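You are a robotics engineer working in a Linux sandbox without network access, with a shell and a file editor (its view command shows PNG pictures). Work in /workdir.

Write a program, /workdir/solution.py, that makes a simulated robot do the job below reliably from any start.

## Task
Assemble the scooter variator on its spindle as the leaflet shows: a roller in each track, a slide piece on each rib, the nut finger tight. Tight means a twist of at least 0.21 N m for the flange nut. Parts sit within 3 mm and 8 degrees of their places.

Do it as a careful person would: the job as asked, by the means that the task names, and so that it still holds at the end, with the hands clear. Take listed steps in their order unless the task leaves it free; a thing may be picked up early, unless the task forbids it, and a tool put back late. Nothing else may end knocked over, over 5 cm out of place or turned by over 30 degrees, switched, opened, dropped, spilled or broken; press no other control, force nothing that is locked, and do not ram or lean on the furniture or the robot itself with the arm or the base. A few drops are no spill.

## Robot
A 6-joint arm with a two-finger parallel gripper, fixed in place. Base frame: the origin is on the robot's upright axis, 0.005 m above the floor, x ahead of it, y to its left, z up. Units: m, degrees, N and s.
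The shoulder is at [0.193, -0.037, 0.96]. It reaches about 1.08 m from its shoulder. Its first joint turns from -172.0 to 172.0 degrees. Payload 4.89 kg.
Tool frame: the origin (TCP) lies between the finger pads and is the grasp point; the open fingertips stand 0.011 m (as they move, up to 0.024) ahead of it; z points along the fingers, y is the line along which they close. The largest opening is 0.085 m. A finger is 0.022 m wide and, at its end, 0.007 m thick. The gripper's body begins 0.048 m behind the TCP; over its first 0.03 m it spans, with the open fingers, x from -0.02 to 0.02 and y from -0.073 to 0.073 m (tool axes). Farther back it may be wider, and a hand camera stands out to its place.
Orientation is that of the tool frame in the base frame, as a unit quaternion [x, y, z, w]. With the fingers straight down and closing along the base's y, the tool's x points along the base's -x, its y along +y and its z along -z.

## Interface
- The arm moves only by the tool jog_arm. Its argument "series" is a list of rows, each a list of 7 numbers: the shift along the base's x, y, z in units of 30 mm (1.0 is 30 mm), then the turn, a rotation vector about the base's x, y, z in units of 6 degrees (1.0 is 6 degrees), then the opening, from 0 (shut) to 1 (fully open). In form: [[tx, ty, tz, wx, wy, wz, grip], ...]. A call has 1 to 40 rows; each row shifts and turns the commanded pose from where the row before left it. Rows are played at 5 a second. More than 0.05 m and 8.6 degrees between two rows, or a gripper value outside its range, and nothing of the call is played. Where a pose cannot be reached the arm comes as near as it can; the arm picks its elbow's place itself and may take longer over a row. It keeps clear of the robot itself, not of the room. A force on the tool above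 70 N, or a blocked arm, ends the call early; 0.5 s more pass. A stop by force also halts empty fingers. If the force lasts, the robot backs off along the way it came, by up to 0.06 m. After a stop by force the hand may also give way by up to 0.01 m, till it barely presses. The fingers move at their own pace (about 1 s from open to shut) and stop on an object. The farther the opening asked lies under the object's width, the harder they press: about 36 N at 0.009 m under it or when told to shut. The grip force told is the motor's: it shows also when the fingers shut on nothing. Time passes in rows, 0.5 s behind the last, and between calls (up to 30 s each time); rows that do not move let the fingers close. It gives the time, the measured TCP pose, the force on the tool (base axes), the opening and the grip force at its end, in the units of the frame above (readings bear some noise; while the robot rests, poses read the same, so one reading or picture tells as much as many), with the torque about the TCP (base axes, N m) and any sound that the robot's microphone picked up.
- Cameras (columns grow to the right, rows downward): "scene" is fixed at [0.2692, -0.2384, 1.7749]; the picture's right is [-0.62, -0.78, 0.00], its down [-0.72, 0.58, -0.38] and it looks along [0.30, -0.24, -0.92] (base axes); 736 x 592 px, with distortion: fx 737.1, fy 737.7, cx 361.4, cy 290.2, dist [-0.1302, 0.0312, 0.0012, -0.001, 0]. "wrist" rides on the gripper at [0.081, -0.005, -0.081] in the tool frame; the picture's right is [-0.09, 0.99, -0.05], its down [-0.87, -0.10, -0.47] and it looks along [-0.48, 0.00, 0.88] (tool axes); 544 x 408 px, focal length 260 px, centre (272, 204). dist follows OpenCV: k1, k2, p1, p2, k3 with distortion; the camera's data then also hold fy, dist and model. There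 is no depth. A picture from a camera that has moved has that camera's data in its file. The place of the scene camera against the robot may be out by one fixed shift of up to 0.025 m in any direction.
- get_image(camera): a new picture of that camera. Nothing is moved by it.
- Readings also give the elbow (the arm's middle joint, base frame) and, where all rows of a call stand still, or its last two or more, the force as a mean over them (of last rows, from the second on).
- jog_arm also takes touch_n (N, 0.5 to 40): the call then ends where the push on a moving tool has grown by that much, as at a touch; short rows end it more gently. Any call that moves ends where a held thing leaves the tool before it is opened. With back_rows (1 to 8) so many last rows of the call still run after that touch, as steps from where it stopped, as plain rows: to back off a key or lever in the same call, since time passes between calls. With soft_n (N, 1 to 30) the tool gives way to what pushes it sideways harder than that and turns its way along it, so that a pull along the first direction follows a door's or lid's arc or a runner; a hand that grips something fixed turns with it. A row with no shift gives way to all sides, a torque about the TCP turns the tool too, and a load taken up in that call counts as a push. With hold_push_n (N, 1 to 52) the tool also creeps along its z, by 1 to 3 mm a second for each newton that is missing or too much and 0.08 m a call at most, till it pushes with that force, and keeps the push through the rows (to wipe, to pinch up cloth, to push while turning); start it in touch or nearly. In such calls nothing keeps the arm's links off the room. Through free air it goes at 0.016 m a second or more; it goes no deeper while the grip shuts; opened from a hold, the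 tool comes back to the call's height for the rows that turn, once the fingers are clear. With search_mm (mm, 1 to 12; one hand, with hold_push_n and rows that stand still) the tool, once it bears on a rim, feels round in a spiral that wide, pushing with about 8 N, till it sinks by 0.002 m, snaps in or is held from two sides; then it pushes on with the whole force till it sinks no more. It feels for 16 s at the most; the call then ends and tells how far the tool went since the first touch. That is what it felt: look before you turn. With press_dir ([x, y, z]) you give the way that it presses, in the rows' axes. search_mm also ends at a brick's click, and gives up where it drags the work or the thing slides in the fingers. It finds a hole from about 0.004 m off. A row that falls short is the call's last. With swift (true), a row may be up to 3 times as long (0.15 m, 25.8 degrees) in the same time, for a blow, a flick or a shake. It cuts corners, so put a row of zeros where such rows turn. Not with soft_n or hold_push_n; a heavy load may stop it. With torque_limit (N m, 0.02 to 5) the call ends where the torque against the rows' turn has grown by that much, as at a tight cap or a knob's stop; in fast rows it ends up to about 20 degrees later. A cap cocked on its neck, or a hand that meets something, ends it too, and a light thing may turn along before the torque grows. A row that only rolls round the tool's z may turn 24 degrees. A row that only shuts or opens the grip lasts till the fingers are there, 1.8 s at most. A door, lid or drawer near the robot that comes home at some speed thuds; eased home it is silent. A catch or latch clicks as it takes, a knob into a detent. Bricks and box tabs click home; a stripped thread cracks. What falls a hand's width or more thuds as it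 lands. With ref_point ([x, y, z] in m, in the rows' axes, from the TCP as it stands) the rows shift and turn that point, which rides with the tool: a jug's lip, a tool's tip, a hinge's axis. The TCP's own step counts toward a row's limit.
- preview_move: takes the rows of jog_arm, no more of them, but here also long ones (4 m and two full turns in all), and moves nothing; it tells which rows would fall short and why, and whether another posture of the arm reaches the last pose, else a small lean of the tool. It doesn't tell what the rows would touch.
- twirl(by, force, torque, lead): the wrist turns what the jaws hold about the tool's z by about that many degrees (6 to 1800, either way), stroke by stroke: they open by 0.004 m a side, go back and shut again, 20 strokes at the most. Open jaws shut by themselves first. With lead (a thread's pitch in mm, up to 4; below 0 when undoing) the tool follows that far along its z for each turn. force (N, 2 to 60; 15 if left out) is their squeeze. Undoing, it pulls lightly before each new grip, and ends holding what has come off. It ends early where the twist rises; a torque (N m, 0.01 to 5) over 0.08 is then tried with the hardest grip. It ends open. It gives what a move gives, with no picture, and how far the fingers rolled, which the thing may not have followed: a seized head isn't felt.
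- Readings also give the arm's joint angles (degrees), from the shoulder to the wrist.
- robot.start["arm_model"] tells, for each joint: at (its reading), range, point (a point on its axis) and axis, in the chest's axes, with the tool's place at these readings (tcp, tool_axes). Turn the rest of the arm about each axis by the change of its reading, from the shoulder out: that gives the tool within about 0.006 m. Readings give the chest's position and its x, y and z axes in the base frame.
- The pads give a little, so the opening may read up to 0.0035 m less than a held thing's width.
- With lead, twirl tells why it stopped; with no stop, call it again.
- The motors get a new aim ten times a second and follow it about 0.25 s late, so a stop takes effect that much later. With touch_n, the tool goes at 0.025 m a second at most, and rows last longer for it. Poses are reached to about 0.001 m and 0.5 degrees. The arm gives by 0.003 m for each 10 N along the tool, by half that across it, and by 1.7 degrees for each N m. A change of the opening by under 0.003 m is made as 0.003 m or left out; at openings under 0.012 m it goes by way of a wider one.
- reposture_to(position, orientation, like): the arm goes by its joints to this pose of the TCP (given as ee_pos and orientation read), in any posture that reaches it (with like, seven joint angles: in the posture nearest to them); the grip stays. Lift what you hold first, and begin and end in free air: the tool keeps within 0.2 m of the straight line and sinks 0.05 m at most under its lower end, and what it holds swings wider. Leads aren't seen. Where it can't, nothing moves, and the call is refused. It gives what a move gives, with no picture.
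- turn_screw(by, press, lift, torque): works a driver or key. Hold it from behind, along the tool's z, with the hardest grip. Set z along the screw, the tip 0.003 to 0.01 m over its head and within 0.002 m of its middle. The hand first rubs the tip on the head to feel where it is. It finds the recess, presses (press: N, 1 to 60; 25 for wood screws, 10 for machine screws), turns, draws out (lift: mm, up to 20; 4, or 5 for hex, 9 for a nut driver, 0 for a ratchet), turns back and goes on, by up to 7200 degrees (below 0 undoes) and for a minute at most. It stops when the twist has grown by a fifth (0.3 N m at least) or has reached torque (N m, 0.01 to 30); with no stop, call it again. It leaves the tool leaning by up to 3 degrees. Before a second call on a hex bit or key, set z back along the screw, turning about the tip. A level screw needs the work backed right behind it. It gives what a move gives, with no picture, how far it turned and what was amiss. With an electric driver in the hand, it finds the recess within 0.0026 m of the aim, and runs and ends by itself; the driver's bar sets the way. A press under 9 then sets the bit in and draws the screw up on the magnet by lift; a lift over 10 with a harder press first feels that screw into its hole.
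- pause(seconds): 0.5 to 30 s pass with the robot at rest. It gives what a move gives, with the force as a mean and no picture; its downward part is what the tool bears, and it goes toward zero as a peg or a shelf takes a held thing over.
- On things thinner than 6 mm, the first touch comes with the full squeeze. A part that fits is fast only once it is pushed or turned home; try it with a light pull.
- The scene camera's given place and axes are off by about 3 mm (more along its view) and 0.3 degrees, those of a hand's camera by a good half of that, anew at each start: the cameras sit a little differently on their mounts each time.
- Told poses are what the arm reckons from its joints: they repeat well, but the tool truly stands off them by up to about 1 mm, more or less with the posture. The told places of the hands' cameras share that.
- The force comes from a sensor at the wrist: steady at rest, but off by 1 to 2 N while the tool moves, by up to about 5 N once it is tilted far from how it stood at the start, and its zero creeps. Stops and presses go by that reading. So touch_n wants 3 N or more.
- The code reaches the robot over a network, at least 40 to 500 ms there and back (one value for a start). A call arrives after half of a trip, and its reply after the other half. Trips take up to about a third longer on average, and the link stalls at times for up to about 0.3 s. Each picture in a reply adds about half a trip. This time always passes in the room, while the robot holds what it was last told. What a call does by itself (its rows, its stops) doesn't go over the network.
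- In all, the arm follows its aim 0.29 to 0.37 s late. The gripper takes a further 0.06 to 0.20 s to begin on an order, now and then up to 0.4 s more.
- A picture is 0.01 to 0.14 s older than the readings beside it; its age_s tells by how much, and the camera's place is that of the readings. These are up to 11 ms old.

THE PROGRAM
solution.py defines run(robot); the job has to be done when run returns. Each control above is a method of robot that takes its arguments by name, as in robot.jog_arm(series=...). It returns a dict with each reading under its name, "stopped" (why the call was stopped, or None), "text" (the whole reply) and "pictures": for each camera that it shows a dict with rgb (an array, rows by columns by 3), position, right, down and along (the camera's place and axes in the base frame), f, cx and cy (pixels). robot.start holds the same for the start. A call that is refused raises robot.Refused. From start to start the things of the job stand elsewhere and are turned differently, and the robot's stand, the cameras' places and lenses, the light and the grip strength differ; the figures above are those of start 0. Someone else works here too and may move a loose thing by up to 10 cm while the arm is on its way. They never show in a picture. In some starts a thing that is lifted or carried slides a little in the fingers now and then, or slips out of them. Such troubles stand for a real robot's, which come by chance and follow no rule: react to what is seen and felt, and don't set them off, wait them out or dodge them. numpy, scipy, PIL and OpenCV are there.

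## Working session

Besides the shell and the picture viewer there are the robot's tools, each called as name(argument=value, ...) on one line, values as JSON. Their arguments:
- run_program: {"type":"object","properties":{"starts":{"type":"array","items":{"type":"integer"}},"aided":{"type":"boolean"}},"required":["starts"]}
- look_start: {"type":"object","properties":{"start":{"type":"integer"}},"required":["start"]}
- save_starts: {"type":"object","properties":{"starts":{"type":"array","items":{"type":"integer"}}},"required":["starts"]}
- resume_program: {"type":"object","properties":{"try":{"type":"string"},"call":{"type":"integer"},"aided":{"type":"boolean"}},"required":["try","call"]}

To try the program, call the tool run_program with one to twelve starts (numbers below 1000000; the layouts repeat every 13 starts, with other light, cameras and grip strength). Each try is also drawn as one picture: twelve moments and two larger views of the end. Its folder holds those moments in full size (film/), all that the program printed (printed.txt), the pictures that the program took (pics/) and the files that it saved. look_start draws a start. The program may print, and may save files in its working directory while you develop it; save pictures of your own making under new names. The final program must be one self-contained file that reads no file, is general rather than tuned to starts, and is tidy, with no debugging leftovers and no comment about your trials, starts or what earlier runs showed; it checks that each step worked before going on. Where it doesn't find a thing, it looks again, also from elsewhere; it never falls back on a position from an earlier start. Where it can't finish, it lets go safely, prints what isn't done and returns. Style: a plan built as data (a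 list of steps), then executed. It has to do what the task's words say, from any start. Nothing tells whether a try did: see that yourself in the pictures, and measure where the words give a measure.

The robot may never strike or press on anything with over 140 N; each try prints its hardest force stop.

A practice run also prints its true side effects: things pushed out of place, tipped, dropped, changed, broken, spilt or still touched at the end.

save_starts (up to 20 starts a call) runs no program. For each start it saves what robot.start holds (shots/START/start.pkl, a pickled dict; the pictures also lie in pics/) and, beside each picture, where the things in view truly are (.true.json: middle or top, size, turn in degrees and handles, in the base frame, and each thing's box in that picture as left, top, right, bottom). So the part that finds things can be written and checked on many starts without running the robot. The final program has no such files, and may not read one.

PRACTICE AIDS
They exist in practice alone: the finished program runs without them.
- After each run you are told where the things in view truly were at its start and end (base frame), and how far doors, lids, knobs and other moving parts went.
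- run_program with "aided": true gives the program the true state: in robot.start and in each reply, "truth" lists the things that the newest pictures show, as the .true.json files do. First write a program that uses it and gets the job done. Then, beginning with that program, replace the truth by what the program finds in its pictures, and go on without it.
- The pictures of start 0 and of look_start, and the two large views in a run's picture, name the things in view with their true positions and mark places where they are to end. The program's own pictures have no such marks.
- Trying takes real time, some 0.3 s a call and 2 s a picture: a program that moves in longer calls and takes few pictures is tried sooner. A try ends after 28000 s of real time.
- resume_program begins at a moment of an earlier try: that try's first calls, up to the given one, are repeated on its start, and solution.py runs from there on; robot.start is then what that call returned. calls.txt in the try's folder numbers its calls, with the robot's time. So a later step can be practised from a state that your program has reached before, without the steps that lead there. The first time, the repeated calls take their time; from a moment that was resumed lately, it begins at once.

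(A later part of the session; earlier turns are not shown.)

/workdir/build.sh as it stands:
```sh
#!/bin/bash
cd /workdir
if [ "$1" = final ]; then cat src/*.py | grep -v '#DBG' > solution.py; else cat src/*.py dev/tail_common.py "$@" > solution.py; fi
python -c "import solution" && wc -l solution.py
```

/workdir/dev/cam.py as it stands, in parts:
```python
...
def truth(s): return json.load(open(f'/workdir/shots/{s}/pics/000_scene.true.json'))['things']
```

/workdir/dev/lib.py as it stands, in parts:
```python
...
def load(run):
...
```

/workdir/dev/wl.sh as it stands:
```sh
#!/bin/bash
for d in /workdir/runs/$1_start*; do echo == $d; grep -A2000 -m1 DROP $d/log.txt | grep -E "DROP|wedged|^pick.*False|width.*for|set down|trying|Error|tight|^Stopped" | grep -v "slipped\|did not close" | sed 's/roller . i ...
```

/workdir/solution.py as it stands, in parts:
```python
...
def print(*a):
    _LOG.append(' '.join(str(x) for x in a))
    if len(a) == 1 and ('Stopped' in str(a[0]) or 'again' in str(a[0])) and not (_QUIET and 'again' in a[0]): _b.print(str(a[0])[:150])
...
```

run_program(starts=[143,150,147,152], aided=true)

```text
start 143: the program ran to its end; ended at 2479 s after 1062 calls; force stops 0; side effects: none; picture: runs/062_start143/film.png
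truly, at the start (base frame, m): steel drive bush middle [0.586, -0.378, 0.752], turned -45.0 degrees; sliding pulley middle [0.801, -0.302, 0.754], turned -142.0 degrees; green roller middle [0.571, -0.734, 0.743], turned 92.0 degrees; green roller middle [0.581, -0.429, 0.741], turned 68.0 degrees; green roller middle [0.639, -0.581, 0.743], turned -100.0 degrees; green roller middle [0.735, -0.324, 0.743], turned 19.0 degrees; green roller middle [0.464, -0.704, 0.743], turned 125.0 degrees; green roller middle [0.693, -0.295, 0.743], turned -176.0 degrees; gold ramp plate middle [0.845, -0.398, 0.742], turned -64.0 degrees; white slide piece middle [0.737, -0.534, 0.743], turned 177.0 degrees; white slide piece middle [0.662, -0.313, 0.743], turned 65.0 degrees; white slide piece middle [0.648, -0.28, 0.743], turned -17.0 degrees; black thrust washer middle [0.513, -0.529, 0.748], turned -158.0 degrees; flange nut middle [0.519, -0.37, 0.741], turned -50.0 degrees
truly, at the end (base frame, m): steel drive bush middle [0.692, -0.441, 0.79], turned 1.0 degrees; sliding pulley middle [0.692, -0.441, 0.793], turned -94.0 degrees; green roller middle [0.711, -0.454, 0.793], turned 146.0 degrees; green roller middle [0.711, -0.432, 0.793], turned -154.0 degrees; green roller middle [0.691, -0.462, 0.793], turned -95.0 degrees; green roller middle [0.694, -0.419, 0.793], turned 86.0 degrees; green roller middle [0.673, -0.45, 0.793], turned -154.0 degrees; green roller middle [0.675, -0.429, 0.793], turned 146.0 degrees; gold ramp plate middle [0.845, -0.398, 0.742], turned -64.0 degrees; white slide piece middle [0.737, -0.534, 0.743], turned 177.0 degrees; white slide piece middle [0.662, -0.313, 0.743], turned 65.0 degrees; white slide piece middle [0.648, -0.28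, 0.743], turned -17.0 degrees; black thrust washer middle [0.513, -0.529, 0.748], turned -158.0 degrees; flange nut middle [0.519, -0.37, 0.741], turned -50.0 degrees; scooter variator leaflet middle [0.844, -0.647, 0.875], turned -142.0 degrees

start 150: the program ran to its end; ended at 3873 s after 1727 calls; force stops 0; side effects: va roller1 on the floor; picture: runs/062_start150/film.png
truly, at the start (base frame, m): steel drive bush middle [0.684, 0.228, 0.751], turned -46.0 degrees; sliding pulley middle [0.73, 0.341, 0.754], turned 169.0 degrees; green roller middle [0.62, 0.099, 0.742], turned -2.0 degrees; green roller middle [0.818, 0.015, 0.752], turned -10.0 degrees; green roller middle [0.656, -0.16, 0.742], turned -165.0 degrees; green roller middle [0.835, 0.293, 0.742], turned 35.0 degrees; green roller middle [0.92, 0.195, 0.742], turned 1.0 degrees; green roller middle [0.865, 0.216, 0.748], turned 18.0 degrees; gold ramp plate middle [0.84, 0.358, 0.741], turned -30.0 degrees; white slide piece middle [0.656, 0.259, 0.742], turned 134.0 degrees; white slide piece middle [0.663, -0.104, 0.742], turned -94.0 degrees; white slide piece middle [0.656, 0.147, 0.742], turned -94.0 degrees; black thrust washer middle [0.782, 0.046, 0.748], turned -114.0 degrees; flange nut middle [0.692, 0.186, 0.74], turned -144.0 degrees
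truly, at the end (base frame, m): steel drive bush middle [0.812, 0.192, 0.79], turned -42.0 degrees; sliding pulley middle [0.811, 0.192, 0.793], turned -101.0 degrees; green roller middle [0.832, 0.199, 0.793], turned 17.0 degrees; green roller middle [0.281, -0.181, 0.0], turned -63.0 degrees; green roller middle [0.795, 0.206, 0.793], turned -41.0 degrees; green roller middle [0.791, 0.185, 0.793], turned -162.0 degrees; green roller middle [0.827, 0.177, 0.793], turned 139.0 degrees; green roller middle [0.807, 0.171, 0.793], turned 79.0 degrees; gold ramp plate middle [0.84, 0.358, 0.741], turned -30.0 degrees; white slide piece middle [0.656, 0.259, 0.742], turned 134.0 degrees; white slide piece middle [0.663, -0.104, 0.742], turned -94.0 degrees; white slide piece middle [0.656, 0.147, 0.742], turned -94.0 degrees; black thrust washer middle [0.782, 0.046, 0.748], turned -114.0 degrees; flange nut middle [0.692, 0.186, 0.74], turned -144.0 degrees; scooter variator leaflet middle [1.065, 0.114, 0.857], turned -95.0 degrees
Stopped: 7 attempts came to nothing

start 147: the program ran to its end; ended at 1300 s after 621 calls; force stops 0; side effects: none; picture: runs/062_start147/film.png
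truly, at the start (base frame, m): steel drive bush middle [0.62, 0.098, 0.758], turned 99.0 degrees; sliding pulley middle [0.633, 0.399, 0.761], turned -140.0 degrees; green roller middle [0.725, 0.079, 0.759], turned 56.0 degrees; green roller middle [0.77, 0.165, 0.759], turned 6.0 degrees; green roller middle [0.925, 0.156, 0.749], turned -106.0 degrees; green roller middle [0.856, -0.011, 0.747], turned 65.0 degrees; green roller middle [0.619, 0.181, 0.749], turned -61.0 degrees; green roller middle [0.833, 0.33, 0.755], turned -138.0 degrees; gold ramp plate middle [0.88, 0.399, 0.748], turned -92.0 degrees; white slide piece middle [0.685, 0.208, 0.749], turned -70.0 degrees; white slide piece middle [0.852, 0.27, 0.755], turned -33.0 degrees; white slide piece middle [0.696, 0.244, 0.749], turned 109.0 degrees; black thrust washer middle [0.751, 0.038, 0.754], turned -99.0 degrees; flange nut middle [0.686, 0.305, 0.747], turned -3.0 degrees
truly, at the end (base frame, m): steel drive bush middle [0.795, 0.27, 0.798], turned 147.0 degrees; sliding pulley middle [0.796, 0.271, 0.801], turned 177.0 degrees; green roller middle [0.725, 0.079, 0.759], turned 56.0 degrees; green roller middle [0.908, 0.174, 0.749], turned -146.0 degrees; green roller middle [0.818, 0.269, 0.8], turned 177.0 degrees; green roller middle [0.856, -0.011, 0.747], turned 65.0 degrees; green roller middle [0.619, 0.181, 0.749], turned -61.0 degrees; green roller middle [0.833, 0.33, 0.755], turned -138.0 degrees; gold ramp plate middle [0.88, 0.399, 0.748], turned -92.0 degrees; white slide piece middle [0.685, 0.208, 0.749], turned -70.0 degrees; white slide piece middle [0.913, 0.233, 0.749], turned -47.0 degrees; white slide piece middle [0.696, 0.244, 0.749], turned 109.0 degrees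; black thrust washer middle [0.751, 0.038, 0.754], turned -99.0 degrees; flange nut middle [0.686, 0.305, 0.747], turned -3.0 degrees; scooter variator leaflet middle [1.064, 0.206, 0.864], turned -94.0 degrees
Stopped: 7 attempts came to nothing

start 152: the program ran to its end; ended at 1201 s after 606 calls; force stops 0; side effects: none; picture: runs/062_start152/film.png
truly, at the start (base frame, m): steel drive bush middle [0.54, -0.32, 0.767], turned 90.0 degrees; sliding pulley middle [0.542, -0.225, 0.769], turned 127.0 degrees; green roller middle [0.67, -0.376, 0.763], turned -167.0 degrees; green roller middle [0.648, -0.207, 0.76], turned 48.0 degrees; green roller middle [0.533, -0.554, 0.767], turned -126.0 degrees; green roller middle [0.494, -0.452, 0.757], turned 57.0 degrees; green roller middle [0.715, -0.42, 0.758], turned 136.0 degrees; green roller middle [0.411, -0.436, 0.758], turned 2.0 degrees; gold ramp plate middle [0.687, -0.221, 0.757], turned -91.0 degrees; white slide piece middle [0.448, -0.5, 0.758], turned 62.0 degrees; white slide piece middle [0.506, -0.416, 0.758], turned 36.0 degrees; white slide piece middle [0.482, -0.358, 0.758], turned 75.0 degrees; black thrust washer middle [0.571, -0.613, 0.763], turned -73.0 degrees; flange nut middle [0.495, -0.399, 0.756], turned -112.0 degrees
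truly, at the end (base frame, m): steel drive bush middle [0.611, -0.408, 0.806], turned 80.0 degrees; sliding pulley middle [0.611, -0.408, 0.808], turned 148.0 degrees; green roller middle [0.63, -0.42, 0.809], turned -32.0 degrees; green roller middle [0.59, -0.419, 0.809], turned -152.0 degrees; green roller middle [0.61, -0.431, 0.808], turned 87.0 degrees; green roller middle [0.611, -0.386, 0.809], turned 88.0 degrees; green roller middle [0.63, -0.398, 0.808], turned -152.0 degrees; green roller middle [0.592, -0.396, 0.809], turned -32.0 degrees; gold ramp plate middle [0.687, -0.221, 0.757], turned -91.0 degrees; white slide piece middle [0.448, -0.5, 0.758], turned 62.0 degrees; white slide piece middle [0.506, -0.416, 0.758], turned 36.0 degrees; white slide piece middle [0.482, -0.358, 0.758], turned 75.0 degrees; black thrust washer middle [0.571, -0.613, 0.763], turned -73.0 degrees; flange nut middle [0.495, -0.399, 0.756], turned -112.0 degrees; scooter variator leaflet middle [0.863, -0.443, 0.879], turned -90.0 degrees
```

```bash
cd /workdir && dev/wl.sh 062 | sed 's/| left -\?[0-9.]* width 12\.[0-9] view [0-9]* q [0-9.]*//g'
```

```text
== /workdir/runs/062_start143
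|DROP 1
   wedged twist 0 [21.03 -0.03 19.52 -0.03 0.71 0.71]| roll -67 open 19.1 tips 55.8 | left 0.2 width 13.7 view 50 q 0.53| SET
DROP 2
   wedged twist 0 [21.65 0.39 20.47 -0.06 -0.71 0.7 ]| roll 148 open 22.3 tips 54.4 | left 0.8 width 14.4 view 77 q 0.10
   wedged twist 0 [21.36 0.92 20.36 -0.01 -0.81 0.58]| roll 146 open 22.7 tips 54.4 | left 1.2 width 18.0 view 94 q 0.50| SET
DROP 3
   wedged twist 0 [21.25 0.48 19.98 -0.05 -0.7 0.72]| roll -66 open 22.3 tips 54.2 | left 0.9 width 18.0 view 121 q 0.65| SET
DROP 4
   wedged twist 0 [21.64 -0.26 20.21 -0.04 0.67 0.74]| roll 49 open 19.3 tips 55.9 | left 0.8 width 13.7 view 148 q 0.41| SET
DROP 5
   wedged twist -30 [21.08 -0.52 20.14 0.01 0.64 0.77]| roll -47 open 19.5 tips 55.8 | fingers met something on the way down
   wedged twist -30 [20.94 -0.12 20.52 0.02 0.61 0.79]| roll -47 open 19.7 tips 55.9 | fingers met something on the way down
   wedged twist -30 [21.06 -0.34 20.02 -0.03 0.62 0.78]| roll -70 open 19.7 tips 55.8 | left 0.0 width 13.2 view 223 q 0.27| SET| roll -62 open 23.0 tips 2.2 | left 0.4 width 15.1 view 235 q 0.50| SET
DROP 6
   wedged twist 60 [21.42 0.14 20.24 -0.04 -0.66 0.75]| roll 91 open 21.9 tips 54.3 | width 0.0 for 19.1, left 1.9
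   wedged twist 0 [21.73 1.21 17.42 -0.03 0.35 0.94]| roll 93 open 22.3 tips 53.5 | fingers met something on the way down
   wedged twist -15 [21.6 0.53 20.66 -0.02 -0.74 0.67]| roll 80 open 22.5 tips 54.4 | left 1.5 width 18.4 view 294 q 0.59| SET|The variator is assembled and its nut is tight.|
== /workdir/runs/062_start147
|DROP 1
   wedged twist -15 [22.4 0.21 20. -0.03 -0.74 0.67]| roll -68 open 23.3 tips 55.7 | width 0.0 for 20.1, left 1.8
   wedged twist 0 [22.05 0.92 20.75 -0. -0.81 0.59]| roll -73 open 23.5 tips 55.9 | left 1.2 width 19.2 view 65 q 0.69| SET
DROP 2| roll -166 open 27.9 tips 62.2 | fingers met something on the way down
   wedged twist 15 [21.97 -0.48 21.17 -0.06 0.65 0.76]| roll -149 open 19.9 tips 57.7 | width 0.0 for 19.5, left 0.1
   wedged twist 0 [21.98 -0.63 21.44 -0.07 0.67 0.74]| roll -145 open 19.9 tips 57.7 | left 0.4 width 13.2 view 127 q 0.45
   wedged twist 0 [21.94 -0.28 21.55 0.04 0.64 0.77]| roll -144 open 20.3 tips 57.7 | width 0.0 for 19.7, left 0.5
   wedged twist 0 [22.24 -0.93 21.08 -0.08 0.71 0.7 ]| roll -140 open 19.3 tips 57.7 
   wedged twist 0 [21.94 -0.88 21.1 -0.06 0.69 0.72]| roll -133 open 19.5 tips 57.7 | left 0.1 width 14.0 view 197 q 0.57| SET|Stopped: 7 attempts came to nothing|Not done: roller 2 into a track; roller 3 into a track; roller 4 into a track; roller 5 into a track|
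== /workdir/runs/062_start150
|DROP 1
   wedged twist -30 [21.63 0.46 21.32 -0.09 -0.73 0.68]| roll 141 open 22.7 tips 55.5 | left 0.7 width 18.2 view 53 q 0.69
DROP 2
   wedged twist 15 [21.67 -0.54 21.07 -0.05 0.65 0.76]| roll -175 open 19.5 tips 57.0 | fingers met something on the way down
   wedged twist 15 [21.8 -0.46 21.64 -0.04 0.65 0.76]| roll -175 open 19.7 tips 57.1 | fingers met something on the way down
   wedged twist 15 [21.71 -0.66 21.18 -0.05 0.66 0.75]| roll -177 open 19.5 tips 57.0 | fingers met something on the way down
   wedged twist 15 [21.68 -0.86 21.6 -0.02 0.67 0.74]| roll -158 open 19.5 tips 57.1 | left -0.0 width 14.1 view 222 q 0.45| SET
DROP 3
   wedged twist 60 [22.1 0.57 20.49 -0.04 -0.75 0.67]| roll 82 open 22.9 tips 55.2 | width 0.0 for 19.7, left 0.9
   wedged twist 0 [21.52 0.86 20.18 0.01 -0.81 0.59]| roll 85 open 23.1 tips 55.1 | width 0.0 for 19.8, left 1.3
   wedged twist 0 [21.52 0.95 20.83 -0.01 -0.81 0.58]| roll 88 open 22.9 tips 55.3 | left 0.5 width 17.9 view 321 q 0.65| SET
DROP 4
   wedged twist 0 [20.25 0.18 20.54 -1. -0. 0.06]| roll 43 open 20.7 tips 55.3 | fingers met something on the way down
   wedged twist 15 [20.41 -0.03 21.04 -1. -0.01 0.05]| roll 58 open 20.7 tips 55.5 | left 1.2 width 15.2 view 437 q 0.49| SET| roll 32 open 23.2 tips 1.9 | left 0.9 width 15.6 view 442 q 0.71| SET| roll -5 open 23.2 tips 2.4 | left 0.2 width 15.6 view 468 q 0.47| SET
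DROP 5| roll -43 open 24.8 tips 63.4 | left 0.7 width 15.2 view 500 q 0.62| SET| roller is not where it was seen|roller 6 into a track: no roller is in sight|roller 6 into a track: no roller is in sight|roller 6 into a track: no roller is in sight|roller 6 into a track: no roller is in sight|roller 6 into a track: no roller is in sight|roller 6 into a track: no roller is in sight|Stopped: 7 attempts came to nothing|Not done: roller 6 into a track; count the rollers; ramp plate over the ribs; slide piece 1 onto a r|
== /workdir/runs/062_start152
|DROP 1
   wedged twist 0 [22.52 -0.62 19.92 -0.07 0.69 0.72]| roll 77 open 19.5 tips 56.8 | left -0.1 width 13.5 view 44 q 0.67| SET
DROP 2
DROP 3
   wedged twist 30 [21.54 -0.8 21.4 -0.05 0.69 0.72]| roll 12 open 19.3 tips 57.3 | left 0.2 width 14.0 view 86 q 0.28| SET
DROP 4
   wedged twist 0 [21.68 1.26 20.69 -0.07 -0.84 0.54]| roll -107 open 23.1 tips 55.5 | left 1.1 width 18.5 view 126 q 0.76| SET
DROP 5
   wedged twist 0 [21.89 0.94 20.47 -0.08 -0.81 0.58]| roll -108 open 23.1 tips 55.4 | left 0.9 width 18.7 view 153 q 0.78| SET
DROP 6|The variator is assembled and its nut is tight.|
```

```bash
cd /workdir && grep -A22 -m1 "wedged" runs/062_start150/log.txt | cut -c1-170 | head -14; grep -n "STOP\|LOST" runs/062_start150/log.txt | head -5; grep -E "^ *[0-9]+" runs/062_start150/calls.txt | awk '$0 ~ / (3[0-9][0-9])\.[0-9]/' | cut -c1-110 | head -40
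```

```text
  wedged twist -30 [21.63  0.46 21.32 -0.09 -0.73  0.68]
pick roller final False lean [ -7. -39.   0.] roll 141 open 22.7 tips 55.5 
  left 0.7 width 18.2 view 53 q 0.69 before [-9.2   1.15 25.22] after [-9.45  0.02 25.01] dyaw -0.3
   STOP stopped in row 21: the held thing left the tool; the commanded pose is now the measured one 386.0
LOST stopped in row 21: the held thing left the tool; the commanded pose is now the measured one 386.0 [-21.34 -99.66  79.3 ]
roller 1 into a track: the part slipped out of the fingers; trying again
     pulley [0.14 0.07] -29.6 q 0.65
stock [] 11 of 12
     pulley [ 0.19 -0.15] -29.6 q 0.76
  search seat again roller [60, 61] q 0.07 [-18.03  10.96  59.31] tilt 90
     pulley [ 0.2  -0.16] -29.7 q 0.73
  search seat again roller [62, 63] q 0.04 [-17.9   -9.91  60.27] tilt 140
     pulley [ 0.17 -0.07] -29.6 q 0.75
  search seat again roller [64, 65] q 0.05 [  1.48 -22.23  59.32] tilt 90
22:   STOP stopped in row 12: the held thing left the tool; the commanded pose is now the measured one 199.4
23:LOST stopped in row 12: the held thing left the tool; the commanded pose is now the measured one 199.4 [181.38 -82.91  80.8 ]
33:LOST None 260.1 [ 26.74 -40.89 103.6 ]
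50:   STOP stopped in row 21: the held thing left the tool; the commanded pose is now the measured one 386.0
51:LOST stopped in row 21: the held thing left the tool; the commanded pose is now the measured one 386.0 [-21.34 -99.66  79.3 ]
137 301.1 s jog_arm
138 301.4 s get_image
139 308.3 s jog_arm
140 308.6 s get_image
141 310.7 s jog_arm
142 311.0 s get_image
143 321.8 s jog_arm
144 322.1 s get_image
145 324.6 s jog_arm
146 325.0 s get_image
147 332.6 s jog_arm
148 335.0 s jog_arm
149 336.6 s jog_arm
150 338.7 s jog_arm
151 343.7 s jog_arm
152 345.5 s jog_arm
153 347.6 s jog_arm
154 350.0 s jog_arm
155 350.4 s get_image
156 352.6 s jog_arm
157 352.9 s get_image
158 355.7 s jog_arm
159 356.0 s get_image
160 358.0 s jog_arm
161 358.4 s get_image
162 365.5 s jog_arm
163 367.0 s jog_arm
164 369.0 s jog_arm
165 371.7 s jog_arm
166 373.1 s jog_arm
167 374.5 s jog_arm
168 375.9 s jog_arm
169 377.4 s jog_arm
170 377.7 s get_image
171 380.6 s jog_arm
172 386.0 s jog_arm
173 387.4 s jog_arm
174 388.9 s jog_arm
175 393.6 s jog_arm
176 395.5 s jog_arm
```

```bash
cd /workdir && sed -n 18,38p runs/062_start150/log.txt | cut -c1-170; ls runs/062_start150/pics | head -3; ls runs/062_start150/film
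```

```text
  confirm OK pulley [20, 21] q 0.80 [-0.25  0.11  0.23] lean 0.1 r 0.3 z 38.5 t 174.6
inspect roller [22, 23] q 0.88 moved [-0.15 -0.67  0.18] foot 0.5 lean 3.0 tilt 93
pick roller final True lean [-0. -0.  0.] roll 43 open 20.7 tips 11.7 
  left 0.2 width 12.9 view 24 q 0.73 before [-9.19  0.4  27.38] after [-9.18 -0.   27.38] dyaw 0.2
   STOP stopped in row 12: the held thing left the tool; the commanded pose is now the measured one 199.4
LOST stopped in row 12: the held thing left the tool; the commanded pose is now the measured one 199.4 [181.38 -82.91  80.8 ]
roller 1 into a track: the part slipped out of the fingers; trying again
     pulley [-0.2  -0.27] -0.0 q 0.69
stock [] 12 of 12
inspect roller [31, 32] q 0.84 moved [ 0.03 -0.47  0.32] foot 10.4 lean 1.7 tilt 92
pick roller final True lean [0. 0. 0.] roll 33 open 20.7 tips 21.5 
  left -0.2 width 12.9 view 33 q 0.69 before [-9.08  0.45 27.06] after [-9.18 -0.   27.06] dyaw -0.8
  in hand 34 [-0.6 -0.   0.8] [-0.   -0.31  0.01] q 0.60 0.63 px 0.1 open 12.9 
     pulley [ 0.09 -0.62] -0.0 q 0.49
DROP 1 [ 4.82  4.18 -2.57] 35
LOST None 260.1 [ 26.74 -40.89 103.6 ]
roller 1 into a track: the part slipped out of the fingers; trying again
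     pulley [-0.34 -0.04] 0.0 q 0.58
stock [] 12 of 12
     pulley [-0.18 -0.28] -0.1 q 0.84
  confirm BAD roller [41, 42] q 0.78 [0.35 0.67 1.72] lean 42.8 r 21.3 z 58.3 t 292.9
000_scene.json
000_scene.png
000_wrist.json
00_0s.png
01_115s.png
02_186s.png
03_366s.png
04_569s.png
05_1003s.png
06_1241s.png
07_1724s.png
08_2131s.png
09_2964s.png
10_3483s.png
11_3873s.png
```

```bash
cd /workdir && ./build.sh final && awk 'length>120' solution.py; python -m pyflakes solution.py 2>&1 | head; python - <<'E'
import re,ast
s=open('/workdir/solution.py').read(); t=ast.parse(s)
names=set()
for n in ast.walk(t):
    if isinstance(n,(ast.FunctionDef,ast.ClassDef)): names.add(n.name)
for n in t.body:
    if isinstance(n,ast.Assign):
        for x in ast.walk(n.targets[0]):
            if isinstance(x,ast.Name): names.add(x.id)
    if isinstance(n,(ast.Import,ast.ImportFrom)):
        for a in n.names: names.add(a.asname or a.name)
print([n for n in names if len(re.findall(r'\b'+re.escape(n)+r'\b',s))<2])
print(re.findall(r'.*print\(.*',s)); print(re.findall(r'.*open\(.*|.*truth.*',s))
E
cp solution.py /tmp/solution_final_063.py
```

```text
2237 solution.py
python3.13: No module named pyflakes
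['__post_init__', 'run', '__matmul__']
['                print(f"{step.name}: {reason}; trying again")', '            print(f"Stopped: {reason}")', '            print("Not done: " + "; ".join(left.name for left in PLAN[number:]))', '    print("The variator is assembled and its nut is tight.")']
[]
```

run_program(starts=[157,158,159,160,161,162,163,164,165,166,167,168])

```text
start 157: the program ran to its end; ended at 977 s after 474 calls; force stops 0; side effects: none; picture: runs/063_start157/film.png
truly, at the start (base frame, m): steel drive bush middle [0.787, -0.077, 0.764], turned 10.0 degrees; sliding pulley middle [0.686, 0.299, 0.766], turned 136.0 degrees; green roller middle [0.869, 0.125, 0.755], turned 58.0 degrees; green roller middle [0.666, 0.2, 0.755], turned 177.0 degrees; green roller middle [0.698, -0.173, 0.755], turned 112.0 degrees; green roller middle [0.564, 0.05, 0.755], turned -171.0 degrees; green roller middle [0.757, -0.113, 0.755], turned -134.0 degrees; green roller middle [0.843, 0.051, 0.755], turned 169.0 degrees; gold ramp plate middle [0.835, 0.359, 0.754], turned 45.0 degrees; white slide piece middle [0.653, -0.061, 0.765], turned -161.0 degrees; white slide piece middle [0.545, -0.018, 0.755], turned 156.0 degrees; white slide piece middle [0.599, 0.316, 0.755], turned 56.0 degrees; black thrust washer middle [0.695, -0.036, 0.762], turned -109.0 degrees; flange nut middle [0.643, 0.421, 0.753], turned 150.0 degrees
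truly, at the end (base frame, m): sliding pulley middle [0.745, 0.184, 0.803], turned 142.0 degrees; gold ramp plate middle [0.746, 0.184, 0.824], turned 22.0 degrees; white slide piece middle [0.758, 0.151, 0.821], turned -68.0 degrees; white slide piece middle [0.71, 0.189, 0.821], turned 171.0 degrees; white slide piece middle [0.767, 0.212, 0.821], turned 53.0 degrees; black thrust washer middle [0.746, 0.183, 0.831], turned -97.0 degrees; flange nut middle [0.746, 0.184, 0.839], turned -108.0 degrees; scooter variator leaflet middle [0.992, 0.084, 0.878], turned -99.0 degrees
slide piece 2 onto a rib: the fingers did not close on the part as planned; trying again
The variator is assembled and its nut is tight.

start 158: the program ran to its end; ended at 1182 s after 596 calls; force stops 0; side effects: none; picture: runs/063_start158/film.png
truly, at the start (base frame, m): steel drive bush middle [0.663, 0.124, 0.75], turned 86.0 degrees; sliding pulley middle [0.778, 0.23, 0.752], turned -98.0 degrees; green roller middle [0.625, -0.23, 0.741], turned -143.0 degrees; green roller middle [0.642, 0.049, 0.741], turned -15.0 degrees; green roller middle [0.68, -0.232, 0.741], turned 162.0 degrees; green roller middle [0.88, 0.192, 0.742], turned 6.0 degrees; green roller middle [0.771, -0.173, 0.751], turned -173.0 degrees; green roller middle [0.922, 0.081, 0.741], turned 170.0 degrees; gold ramp plate middle [0.899, 0.181, 0.74], turned -93.0 degrees; white slide piece middle [0.953, 0.17, 0.741], turned -68.0 degrees; white slide piece middle [0.775, 0.096, 0.747], turned -124.0 degrees; white slide piece middle [0.779, -0.095, 0.751], turned -69.0 degrees; black thrust washer middle [0.728, -0.157, 0.747], turned -93.0 degrees; flange nut middle [0.7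, 0.259, 0.739], turned 42.0 degrees
truly, at the end (base frame, m): sliding pulley middle [0.81, 0.043, 0.792], turned -104.0 degrees; gold ramp plate middle [0.81, 0.044, 0.813], turned -104.0 degrees; white slide piece middle [0.836, 0.071, 0.811], turned 46.0 degrees; white slide piece middle [0.773, 0.052, 0.811], turned 166.0 degrees; white slide piece middle [0.82, 0.007, 0.811], turned -74.0 degrees; black thrust washer middle [0.809, 0.044, 0.822], turned -86.0 degrees; flange nut middle [0.81, 0.044, 0.83], turned 49.0 degrees; scooter variator leaflet middle [1.037, -0.067, 0.864], turned -107.0 degrees
roller 4 into a track: the part slipped out of the fingers; trying again
roller 4 into a track: the part slipped out of the fingers; trying again
slide piece 3 onto a rib: the slide piece is not where it was seen; trying again
flange nut on and finger tight: the part slipped out of the fingers; trying again
The variator is assembled and its nut is tight.

start 159: the program ran to its end; ended at 985 s after 488 calls; force stops 0; side effects: none; picture: runs/063_start159/film.png
truly, at the start (base frame, m): steel drive bush middle [0.696, 0.168, 0.761], turned -45.0 degrees; sliding pulley middle [0.629, 0.221, 0.764], turned 151.0 degrees; green roller middle [0.719, -0.013, 0.762], turned 49.0 degrees; green roller middle [0.619, -0.137, 0.752], turned -49.0 degrees; green roller middle [0.703, -0.156, 0.752], turned -19.0 degrees; green roller middle [0.872, -0.157, 0.752], turned 28.0 degrees; green roller middle [0.874, 0.195, 0.752], turned -44.0 degrees; green roller middle [0.686, 0.068, 0.752], turned 174.0 degrees; gold ramp plate middle [0.855, 0.305, 0.751], turned 137.0 degrees; white slide piece middle [0.658, 0.134, 0.752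], turned -35.0 degrees; white slide piece middle [0.78, 0.254, 0.752], turned 41.0 degrees; white slide piece middle [0.917, 0.155, 0.752], turned 104.0 degrees; black thrust washer middle [0.714, -0.102, 0.757], turned -87.0 degrees; flange nut middle [0.612, 0.083, 0.75], turned -162.0 degrees
truly, at the end (base frame, m): sliding pulley middle [0.781, 0.135, 0.803], turned 142.0 degrees; gold ramp plate middle [0.782, 0.135, 0.825], turned 142.0 degrees; white slide piece middle [0.744, 0.141, 0.822], turned 172.0 degrees; white slide piece middle [0.795, 0.1, 0.822], turned -69.0 degrees; white slide piece middle [0.805, 0.165, 0.822], turned 52.0 degrees; black thrust washer middle [0.782, 0.135, 0.833], turned -117.0 degrees; flange nut middle [0.782, 0.135, 0.841], turned 29.0 degrees; scooter variator leaflet middle [1.055, 0.071, 0.878], turned -105.0 degrees
The variator is assembled and its nut is tight.

start 160: the program ran to its end; ended at 952 s after 447 calls; force stops 0; side effects: none; picture: runs/063_start160/film.png
truly, at the start (base frame, m): steel drive bush middle [0.62, 0.097, 0.758], turned 99.0 degrees; sliding pulley middle [0.633, 0.399, 0.761], turned -140.0 degrees; green roller middle [0.725, 0.079, 0.759], turned 56.0 degrees; green roller middle [0.77, 0.164, 0.759], turned 6.0 degrees; green roller middle [0.925, 0.155, 0.749], turned -106.0 degrees; green roller middle [0.879, -0.024, 0.749], turned -87.0 degrees; green roller middle [0.619, 0.181, 0.749], turned -61.0 degrees; green roller middle [0.833, 0.33, 0.755], turned -138.0 degrees; gold ramp plate middle [0.88, 0.398, 0.748], turned -92.0 degrees; white slide piece middle [0.686, 0.208, 0.749], turned -70.0 degrees; white slide piece middle [0.85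, 0.269, 0.755], turned -37.0 degrees; white slide piece middle [0.696, 0.244, 0.749], turned 109.0 degrees; black thrust washer middle [0.752, 0.037, 0.755], turned -99.0 degrees; flange nut middle [0.686, 0.305, 0.747], turned -3.0 degrees
truly, at the end (base frame, m): sliding pulley middle [0.796, 0.27, 0.801], turned 147.0 degrees; gold ramp plate middle [0.796, 0.269, 0.822], turned -93.0 degrees; white slide piece middle [0.758, 0.271, 0.82], turned 176.0 degrees; white slide piece middle [0.813, 0.235, 0.82], turned -62.0 degrees; white slide piece middle [0.817, 0.302, 0.82], turned 57.0 degrees; black thrust washer middle [0.796, 0.269, 0.831], turned -86.0 degrees; flange nut middle [0.796, 0.269, 0.839], turned 57.0 degrees; scooter variator leaflet middle [1.065, 0.205, 0.864], turned -94.0 degrees
The variator is assembled and its nut is tight.

start 161: the program ran to its end; ended at 1123 s after 539 calls; force stops 0; side effects: none; picture: runs/063_start161/film.png
truly, at the start (base frame, m): steel drive bush middle [0.72, 0.281, 0.751], turned -45.0 degrees; sliding pulley middle [0.784, 0.385, 0.753], turned -64.0 degrees; green roller middle [0.848, 0.114, 0.742], turned 0.0 degrees; green roller middle [0.804, 0.148, 0.742], turned 11.0 degrees; green roller middle [0.945, -0.092, 0.742], turned 176.0 degrees; green roller middle [0.942, 0.216, 0.747], turned 133.0 degrees; green roller middle [0.976, -0.026, 0.742], turned 4.0 degrees; green roller middle [0.825, 0.027, 0.752], turned 23.0 degrees; gold ramp plate middle [0.959, 0.374, 0.741], turned -95.0 degrees; white slide piece middle [0.794, 0.196, 0.742], turned 25.0 degrees; white slide piece middle [0.716, 0.192, 0.742], turned -86.0 degrees; white slide piece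 middle [0.811, 0.07, 0.752], turned 38.0 degrees; black thrust washer middle [0.875, 0.041, 0.747], turned -117.0 degrees; flange nut middle [0.855, 0.3, 0.74], turned 28.0 degrees
truly, at the end (base frame, m): sliding pulley middle [0.888, 0.203, 0.792], turned -95.0 degrees; gold ramp plate middle [0.888, 0.202, 0.813], turned -95.0 degrees; white slide piece middle [0.903, 0.169, 0.81], turned -66.0 degrees; white slide piece middle [0.851, 0.206, 0.81], turned 174.0 degrees; flange nut middle [0.888, 0.202, 0.828], turned -161.0 degrees; scooter variator leaflet middle [1.153, 0.121, 0.862], turned -87.0 degrees
The variator is assembled and its nut is tight.

start 162: the program ran to its end; ended at 1580 s after 785 calls; force stops 0; side effects: none; picture: runs/063_start162/film.png
truly, at the start (base frame, m): steel drive bush middle [0.717, 0.271, 0.764], turned -63.0 degrees; sliding pulley middle [0.754, 0.411, 0.766], turned 13.0 degrees; green roller middle [0.686, -0.066, 0.755], turned 65.0 degrees; green roller middle [0.748, 0.211, 0.755], turned 94.0 degrees; green roller middle [0.99, -0.016, 0.755], turned -35.0 degrees; green roller middle [0.673, 0.125, 0.755], turned -59.0 degrees; green roller middle [0.665, 0.011, 0.755], turned 128.0 degrees; green roller middle [0.703, 0.241, 0.755], turned -120.0 degrees; gold ramp plate middle [0.907, 0.385, 0.754], turned -102.0 degrees; white slide piece middle [0.659, 0.214, 0.755], turned -134.0 degrees; white slide piece middle [0.823, -0.061, 0.755], turned -144.0 degrees; white slide piece middle [0.938, 0.19, 0.755], turned -126.0 degrees; black thrust washer middle [0.85, 0.026, 0.76], turned -76.0 degrees; flange nut middle [0.865, 0.311, 0.753], turned 120.0 degrees
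truly, at the end (base frame, m): sliding pulley middle [0.852, 0.227, 0.805], turned 8.0 degrees; gold ramp plate middle [0.853, 0.228, 0.826], turned -112.0 degrees; white slide piece middle [0.857, 0.191, 0.824], turned -82.0 degrees; white slide piece middle [0.818, 0.241, 0.824], turned 158.0 degrees; white slide piece middle [0.882, 0.25, 0.824], turned 37.0 degrees; black thrust washer middle [0.853, 0.228, 0.834], turned -63.0 degrees; flange nut middle [0.853, 0.228, 0.842], turned -135.0 degrees; scooter variator leaflet middle [1.119, 0.228, 0.87], turned -91.0 degrees
roller 2 into a track: the roller is not where it was seen; trying again
slide piece 1 onto a rib: the part did not go into its seat; trying again
slide piece 1 onto a rib: the part slipped out of the fingers; trying again
slide piece 1 onto a rib: the part did not go into its seat; trying again
The variator is assembled and its nut is tight.

start 163: the program ran to its end; ended at 911 s after 439 calls; force stops 0; side effects: none; picture: runs/063_start163/film.png
truly, at the start (base frame, m): steel drive bush middle [0.684, 0.228, 0.751], turned -46.0 degrees; sliding pulley middle [0.73, 0.341, 0.754], turned 169.0 degrees; green roller middle [0.62, 0.099, 0.742], turned -2.0 degrees; green roller middle [0.818, 0.015, 0.752], turned -10.0 degrees; green roller middle [0.656, -0.16, 0.742], turned -165.0 degrees; green roller middle [0.835, 0.293, 0.742], turned 35.0 degrees; green roller middle [0.92, 0.195, 0.742], turned 1.0 degrees; green roller middle [0.865, 0.216, 0.748], turned 18.0 degrees; gold ramp plate middle [0.84, 0.358, 0.741], turned -30.0 degrees; white slide piece middle [0.656, 0.259, 0.742], turned 134.0 degrees; white slide piece middle [0.663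, -0.104, 0.742], turned -94.0 degrees; white slide piece middle [0.656, 0.147, 0.742], turned -94.0 degrees; black thrust washer middle [0.778, 0.046, 0.748], turned -113.0 degrees; flange nut middle [0.692, 0.186, 0.74], turned -144.0 degrees
truly, at the end (base frame, m): sliding pulley middle [0.813, 0.192, 0.793], turned 141.0 degrees; green roller middle [0.796, 0.205, 0.793], turned 141.0 degrees; gold ramp plate middle [0.812, 0.191, 0.814], turned -100.0 degrees; white slide piece middle [0.776, 0.198, 0.811], turned 170.0 degrees; white slide piece middle [0.825, 0.156, 0.811], turned -69.0 degrees; white slide piece middle [0.836, 0.221, 0.811], turned 50.0 degrees; black thrust washer middle [0.812, 0.191, 0.822], turned -98.0 degrees; flange nut middle [0.812, 0.191, 0.83], turned -54.0 degrees; scooter variator leaflet middle [1.065, 0.114, 0.857], turned -95.0 degrees
flange nut on and finger tight: the flange nut is not where it was seen; trying again
The variator is assembled and its nut is tight.

start 164: the program ran to its end; ended at 1157 s after 583 calls; force stops 0; side effects: none; picture: runs/063_start164/film.png
truly, at the start (base frame, m): steel drive bush middle [0.315, 0.598, 0.752], turned -74.0 degrees; sliding pulley middle [0.123, 0.493, 0.754], turned 177.0 degrees; green roller middle [0.212, 0.553, 0.743], turned -59.0 degrees; green roller middle [0.128, 0.768, 0.743], turned 38.0 degrees; green roller middle [0.247, 0.579, 0.743], turned -94.0 degrees; green roller middle [0.406, 0.875, 0.743], turned 148.0 degrees; green roller middle [0.329, 0.794, 0.753], turned -76.0 degrees; green roller middle [0.259, 0.627, 0.743], turned 5.0 degrees; gold ramp plate middle [-0.007, 0.565, 0.742], turned 37.0 degrees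; white slide piece middle [0.129, 0.594, 0.749], turned -21.0 degrees; white slide piece middle [0.072, 0.708, 0.743], turned 178.0 degrees; white slide piece middle [0.31, 0.919, 0.743], turned -80.0 degrees; black thrust washer middle [0.268, 0.732, 0.749], turned 40.0 degrees; flange nut middle [0.452, 0.829, 0.742], turned 164.0 degrees
truly, at the end (base frame, m): sliding pulley middle [0.153, 0.643, 0.792], turned 172.0 degrees; gold ramp plate middle [0.153, 0.643, 0.812], turned 51.0 degrees; scooter variator leaflet middle [-0.013, 0.854, 0.862], turned 63.0 degrees
sliding pulley over the bush: the sliding pulley is not where it was seen; trying again
The variator is assembled and its nut is tight.

start 165: the program ran to its end; ended at 1185 s after 481 calls; force stops 0; side effects: none; picture: runs/063_start165/film.png
truly, at the start (base frame, m): steel drive bush middle [0.54, -0.319, 0.767], turned 90.0 degrees; sliding pulley middle [0.542, -0.225, 0.769], turned 127.0 degrees; green roller middle [0.67, -0.376, 0.763], turned -167.0 degrees; green roller middle [0.648, -0.206, 0.76], turned 48.0 degrees; green roller middle [0.533, -0.554, 0.767], turned -126.0 degrees; green roller middle [0.494, -0.452, 0.757], turned 57.0 degrees; green roller middle [0.715, -0.42, 0.758], turned 136.0 degrees; green roller middle [0.414, -0.436, 0.758], turned 2.0 degrees; gold ramp plate middle [0.688, -0.221, 0.757], turned -91.0 degrees; white slide piece middle [0.448, -0.5, 0.758], turned 62.0 degrees; white slide piece middle [0.505, -0.419, 0.758], turned 26.0 degrees; white slide piece middle [0.482, -0.358, 0.758], turned 75.0 degrees; black thrust washer middle [0.571, -0.613, 0.763], turned -74.0 degrees; flange nut middle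 [0.495, -0.399, 0.756], turned -112.0 degrees
truly, at the end (base frame, m): sliding pulley middle [0.61, -0.408, 0.808], turned 151.0 degrees; gold ramp plate middle [0.611, -0.409, 0.83], turned -89.0 degrees; white slide piece middle [0.573, -0.409, 0.828], turned -179.0 degrees; white slide piece middle [0.63, -0.44, 0.828], turned -58.0 degrees; white slide piece middle [0.628, -0.375, 0.828], turned 61.0 degrees; black thrust washer middle [0.611, -0.409, 0.838], turned -124.0 degrees; flange nut middle [0.611, -0.408, 0.846], turned -47.0 degrees; scooter variator leaflet middle [0.863, -0.442, 0.879], turned -90.0 degrees
slide piece 1 onto a rib: the part slipped out of the fingers; trying again
The variator is assembled and its nut is tight.

start 166: the program ran to its end; ended at 955 s after 489 calls; force stops 0; side effects: none; picture: runs/063_start166/film.png
truly, at the start (base frame, m): steel drive bush middle [0.771, 0.212, 0.758], turned 152.0 degrees; sliding pulley middle [0.664, 0.215, 0.76], turned -13.0 degrees; green roller middle [0.903, 0.204, 0.749], turned -160.0 degrees; green roller middle [0.695, -0.17, 0.749], turned 114.0 degrees; green roller middle [0.791, -0.081, 0.759], turned -30.0 degrees; green roller middle [0.923, 0.167, 0.749], turned -144.0 degrees; green roller middle [0.756, 0.124, 0.755], turned 96.0 degrees; green roller middle [0.718, 0.123, 0.749], turned -152.0 degrees; gold ramp plate middle [0.821, 0.28, 0.748], turned -76.0 degrees; white slide piece middle [0.805, 0.249, 0.752], turned 86.0 degrees; white slide piece middle [0.937, -0.181, 0.75], turned 135.0 degrees; white slide piece middle [0.631, 0.114, 0.75], turned -145.0 degrees; black thrust washer middle [0.862, -0.028, 0.755],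 turned -111.0 degrees; flange nut middle [0.916, 0.099, 0.748], turned 25.0 degrees
truly, at the end (base frame, m): sliding pulley middle [0.807, 0.109, 0.798], turned -77.0 degrees; green roller middle [0.803, 0.129, 0.798], turned -74.0 degrees; green roller middle [0.792, 0.094, 0.798], turned 43.0 degrees; green roller middle [0.786, 0.116, 0.798], turned -17.0 degrees; gold ramp plate middle [0.807, 0.11, 0.818], turned -78.0 degrees; white slide piece middle [0.818, 0.143, 0.816], turned 73.0 degrees; white slide piece middle [0.832, 0.083, 0.816], turned -46.0 degrees; white slide piece middle [0.773, 0.101, 0.816], turned -167.0 degrees; black thrust washer middle [0.808, 0.11, 0.826], turned -40.0 degrees; flange nut middle [0.807, 0.11, 0.834], turned -90.0 degrees; scooter variator leaflet middle [1.071, 0.149, 0.879], turned -71.0 degrees
The variator is assembled and its nut is tight.

start 167: the program ran to its end; ended at 994 s after 492 calls; force stops 0; side effects: none; picture: runs/063_start167/film.png
truly, at the start (base frame, m): steel drive bush middle [0.749, 0.264, 0.76], turned -64.0 degrees; sliding pulley middle [0.825, 0.216, 0.762], turned -106.0 degrees; green roller middle [0.934, -0.104, 0.751], turned -168.0 degrees; green roller middle [0.887, 0.018, 0.756], turned -122.0 degrees; green roller middle [0.907, 0.126, 0.756], turned -110.0 degrees; green roller middle [0.658, -0.206, 0.751], turned 179.0 degrees; green roller middle [0.914, -0.175, 0.751], turned 4.0 degrees; green roller middle [0.723, 0.031, 0.751], turned 107.0 degrees; gold ramp plate middle [0.986, 0.217, 0.75], turned -103.0 degrees; white slide piece middle [0.692, -0.197, 0.751], turned 6.0 degrees; white slide piece middle [0.755, 0.13,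 0.751], turned 129.0 degrees; white slide piece middle [0.846, -0.051, 0.761], turned -142.0 degrees; black thrust washer middle [0.778, -0.129, 0.756], turned -120.0 degrees; flange nut middle [0.739, 0.09, 0.749], turned 112.0 degrees
truly, at the end (base frame, m): sliding pulley middle [0.863, 0.073, 0.8], turned -104.0 degrees; gold ramp plate middle [0.863, 0.072, 0.821], turned -104.0 degrees; white slide piece middle [0.889, 0.099, 0.819], turned 46.0 degrees; white slide piece middle [0.828, 0.081, 0.819], turned 166.0 degrees; white slide piece middle [0.873, 0.038, 0.819], turned -74.0 degrees; black thrust washer middle [0.863, 0.072, 0.829], turned -105.0 degrees; flange nut middle [0.863, 0.072, 0.837], turned -159.0 degrees; scooter variator leaflet middle [1.088, -0.1, 0.88], turned -95.0 degrees
roller 1 into a track: the fingers did not close on the part as planned; trying again
The variator is assembled and its nut is tight.

start 168: the program ran to its end; ended at 1166 s after 515 calls; force stops 0; side effects: none; picture: runs/063_start168/film.png
truly, at the start (base frame, m): steel drive bush middle [0.762, -0.033, 0.766], turned -61.0 degrees; sliding pulley middle [0.705, 0.481, 0.768], turned 100.0 degrees; green roller middle [0.909, 0.014, 0.756], turned -167.0 degrees; green roller middle [0.636, 0.026, 0.756], turned 21.0 degrees; green roller middle [0.877, 0.226, 0.756], turned 108.0 degrees; green roller middle [0.883, 0.544, 0.756], turned 49.0 degrees; green roller middle [0.857, 0.266, 0.767], turned 119.0 degrees; green roller middle [0.804, 0.271, 0.762], turned -89.0 degrees; gold ramp plate middle [0.809, 0.434, 0.755], turned -103.0 degrees; white slide piece middle [0.83, 0.221, 0.767], turned 60.0 degrees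; white slide piece middle [0.628, 0.356, 0.757], turned 115.0 degrees; white slide piece middle [0.629, 0.112, 0.757], turned -73.0 degrees; black thrust washer middle [0.829, 0.179, 0.763], turned -62.0 degrees; flange nut middle [0.709, 0.296, 0.755], turned -163.0 degrees
truly, at the end (base frame, m): sliding pulley middle [0.806, 0.324, 0.807], turned 29.0 degrees; gold ramp plate middle [0.805, 0.323, 0.829], turned -91.0 degrees; white slide piece middle [0.824, 0.29, 0.826], turned -60.0 degrees; white slide piece middle [0.825, 0.356, 0.826], turned 59.0 degrees; white slide piece middle [0.768, 0.324, 0.826], turned 178.0 degrees; black thrust washer middle [0.805, 0.322, 0.837], turned -46.0 degrees; flange nut middle [0.805, 0.323, 0.845], turned -125.0 degrees; scooter variator leaflet middle [1.076, 0.281, 0.877], turned -105.0 degrees
roller 1 into a track: the part slipped out of the fingers; trying again
The variator is assembled and its nut is tight.
```

View /workdir/runs/063_start162/film.png

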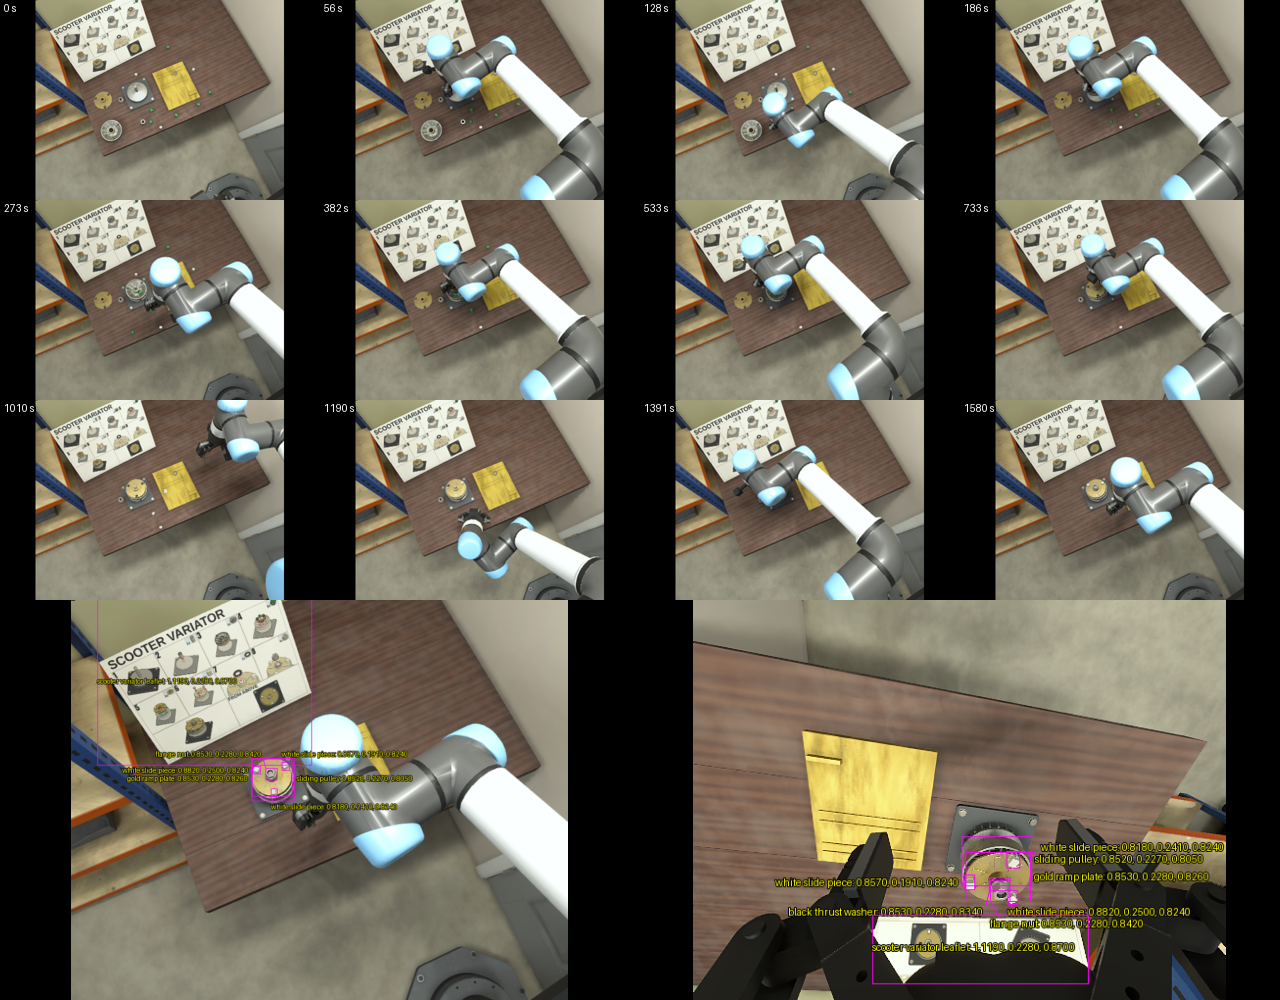

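```bash
cd /workdir && cat dev/crop.py; for s in 161 162 164; do ls runs/063_start$s/pics | tail -4; tail -3 runs/063_start$s/calls.txt; done
```

```text
"""crop.py RUN x y z call... : crops of the pictures of these calls round a point (m)."""
import sys, os, json, glob, numpy as np, cv2
run = '/workdir/runs/' + sys.argv[1]
P = np.array(list(map(float, sys.argv[2:5])))
calls = [int(l.split()[0]) for l in open(run + '/calls.txt') if 'get_image' in l]
pics = sorted(glob.glob(run + '/pics/*.png'), key=lambda f: int(os.path.basename(f).split('_')[0]))
pics = pics[len(pics) - len(calls):]
R, Z = float(os.environ.get('M', 55)), int(os.environ.get('Z', 400))
out = []
for c in map(int, sys.argv[5:]):
    f = pics[calls.index(c)]
    j = json.load(open(f[:-4] + '.json'))
    cam = j.get('camera', j)
    im = cv2.imread(f)
    d = P - np.array(cam['position'])
    z = d @ cam['along']
    fx = cam.get('f', cam.get('fx'))
    u, v = cam['cx'] + fx * (d @ cam['right']) / z, cam['cy'] + fx * (d @ cam['down']) / z
    r = fx * R / 1000 / z
    M = np.array([[Z / 2 / r, 0, Z / 2 - u * Z / 2 / r], [0, Z / 2 / r, Z / 2 - v * Z / 2 / r]])
    t = cv2.warpAffine(im, M, (Z, Z), flags=cv2.INTER_CUBIC)
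    cv2.putText(t, str(c), (4, 16), 0, 0.55, (0, 255, 255), 1)
    out.append(t)
n = int(os.environ.get('C', 4))
out += [0 * out[0]] * (-len(out) % n)
os.makedirs('/workdir/v', exist_ok=True)
cv2.imwrite('/workdir/v/a.png', np.vstack([np.hstack(out[i:i + n]) for i in range(0, len(out), n)]))
584_wrist.json
584_wrist.png
586_wrist.json
586_wrist.png
537 1118.6 s jog_arm
538 1118.8 s get_image
539 1122.5 s jog_arm
837_wrist.json
837_wrist.png
839_wrist.json
839_wrist.png
783 1575.7 s jog_arm
784 1576.0 s get_image
785 1579.7 s jog_arm
628_wrist.json
628_wrist.png
630_wrist.json
630_wrist.png
581 1154.0 s jog_arm
582 1154.1 s get_image
583 1157.0 s jog_arm
```

```bash
cd /workdir && python - <<'E'
import glob,pickle,numpy as np,collections
Y=collections.defaultdict(list)
for f in sorted(glob.glob('runs/0[34][089]_*/views.pkl')):
    s=int(f.split('start')[1].split('/')[0])
    if len(Y[s%13])>=2: continue
    try: D=pickle.load(open(f,'rb'))
    except Exception: continue
    if D.get('base') is None: continue
    bp,ba,_=D['base']; Y[s%13].append(round(np.degrees(np.arctan2(ba[1,0],ba[0,0])),1))
P={157:142,158:-104,159:142,160:147,161:-95,162:8,163:141,164:172,165:151,166:-77,167:-104,168:29}
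for s,p in P.items(): print(s,Y[s%13],p,round((p-np.mean(Y[s%13])+60)%120-60,1))
E
cd dev; python crop.py 063_start161 0.888 0.202 0.81 536 538; cp ../v/a.png ../v/b1.png; python crop.py 063_start164 0.153 0.643 0.81 580 582; cp ../v/a.png ../v/b2.png; M=85 python crop.py 063_start162 0.853 0.228 0.81 782 784; python -c "
import cv2,numpy as np
cv2.imwrite('../v/c.png',np.vstack([cv2.imread('../v/'+f)[:,:800] for f in ('b1.png','b2.png','a.png')]))"
```

```text
157 [np.float64(-99.4), np.float64(-99.4)] 142 1.4
158 [np.float64(-104.2), np.float64(-104.2)] -104 0.2
159 [np.float64(-99.4), np.float64(-99.5)] 142 1.4
160 [np.float64(-92.7), np.float64(-92.8)] 147 -0.2
161 [np.float64(-94.9), np.float64(-94.9)] -95 -0.1
162 [np.float64(-96.6), np.float64(-96.6)] 8 -15.4
163 [np.float64(-99.8), np.float64(-99.9)] 141 0.9
164 [np.float64(51.4), np.float64(51.4)] 172 0.6
165 [np.float64(-91.3), np.float64(-91.4)] 151 2.4
166 [np.float64(-75.3), np.float64(-75.3)] -77 -1.7
167 [np.float64(-102.4), np.float64(-102.3)] -104 -1.7
168 [np.float64(-90.5), np.float64(-90.5)] 29 -0.5
```

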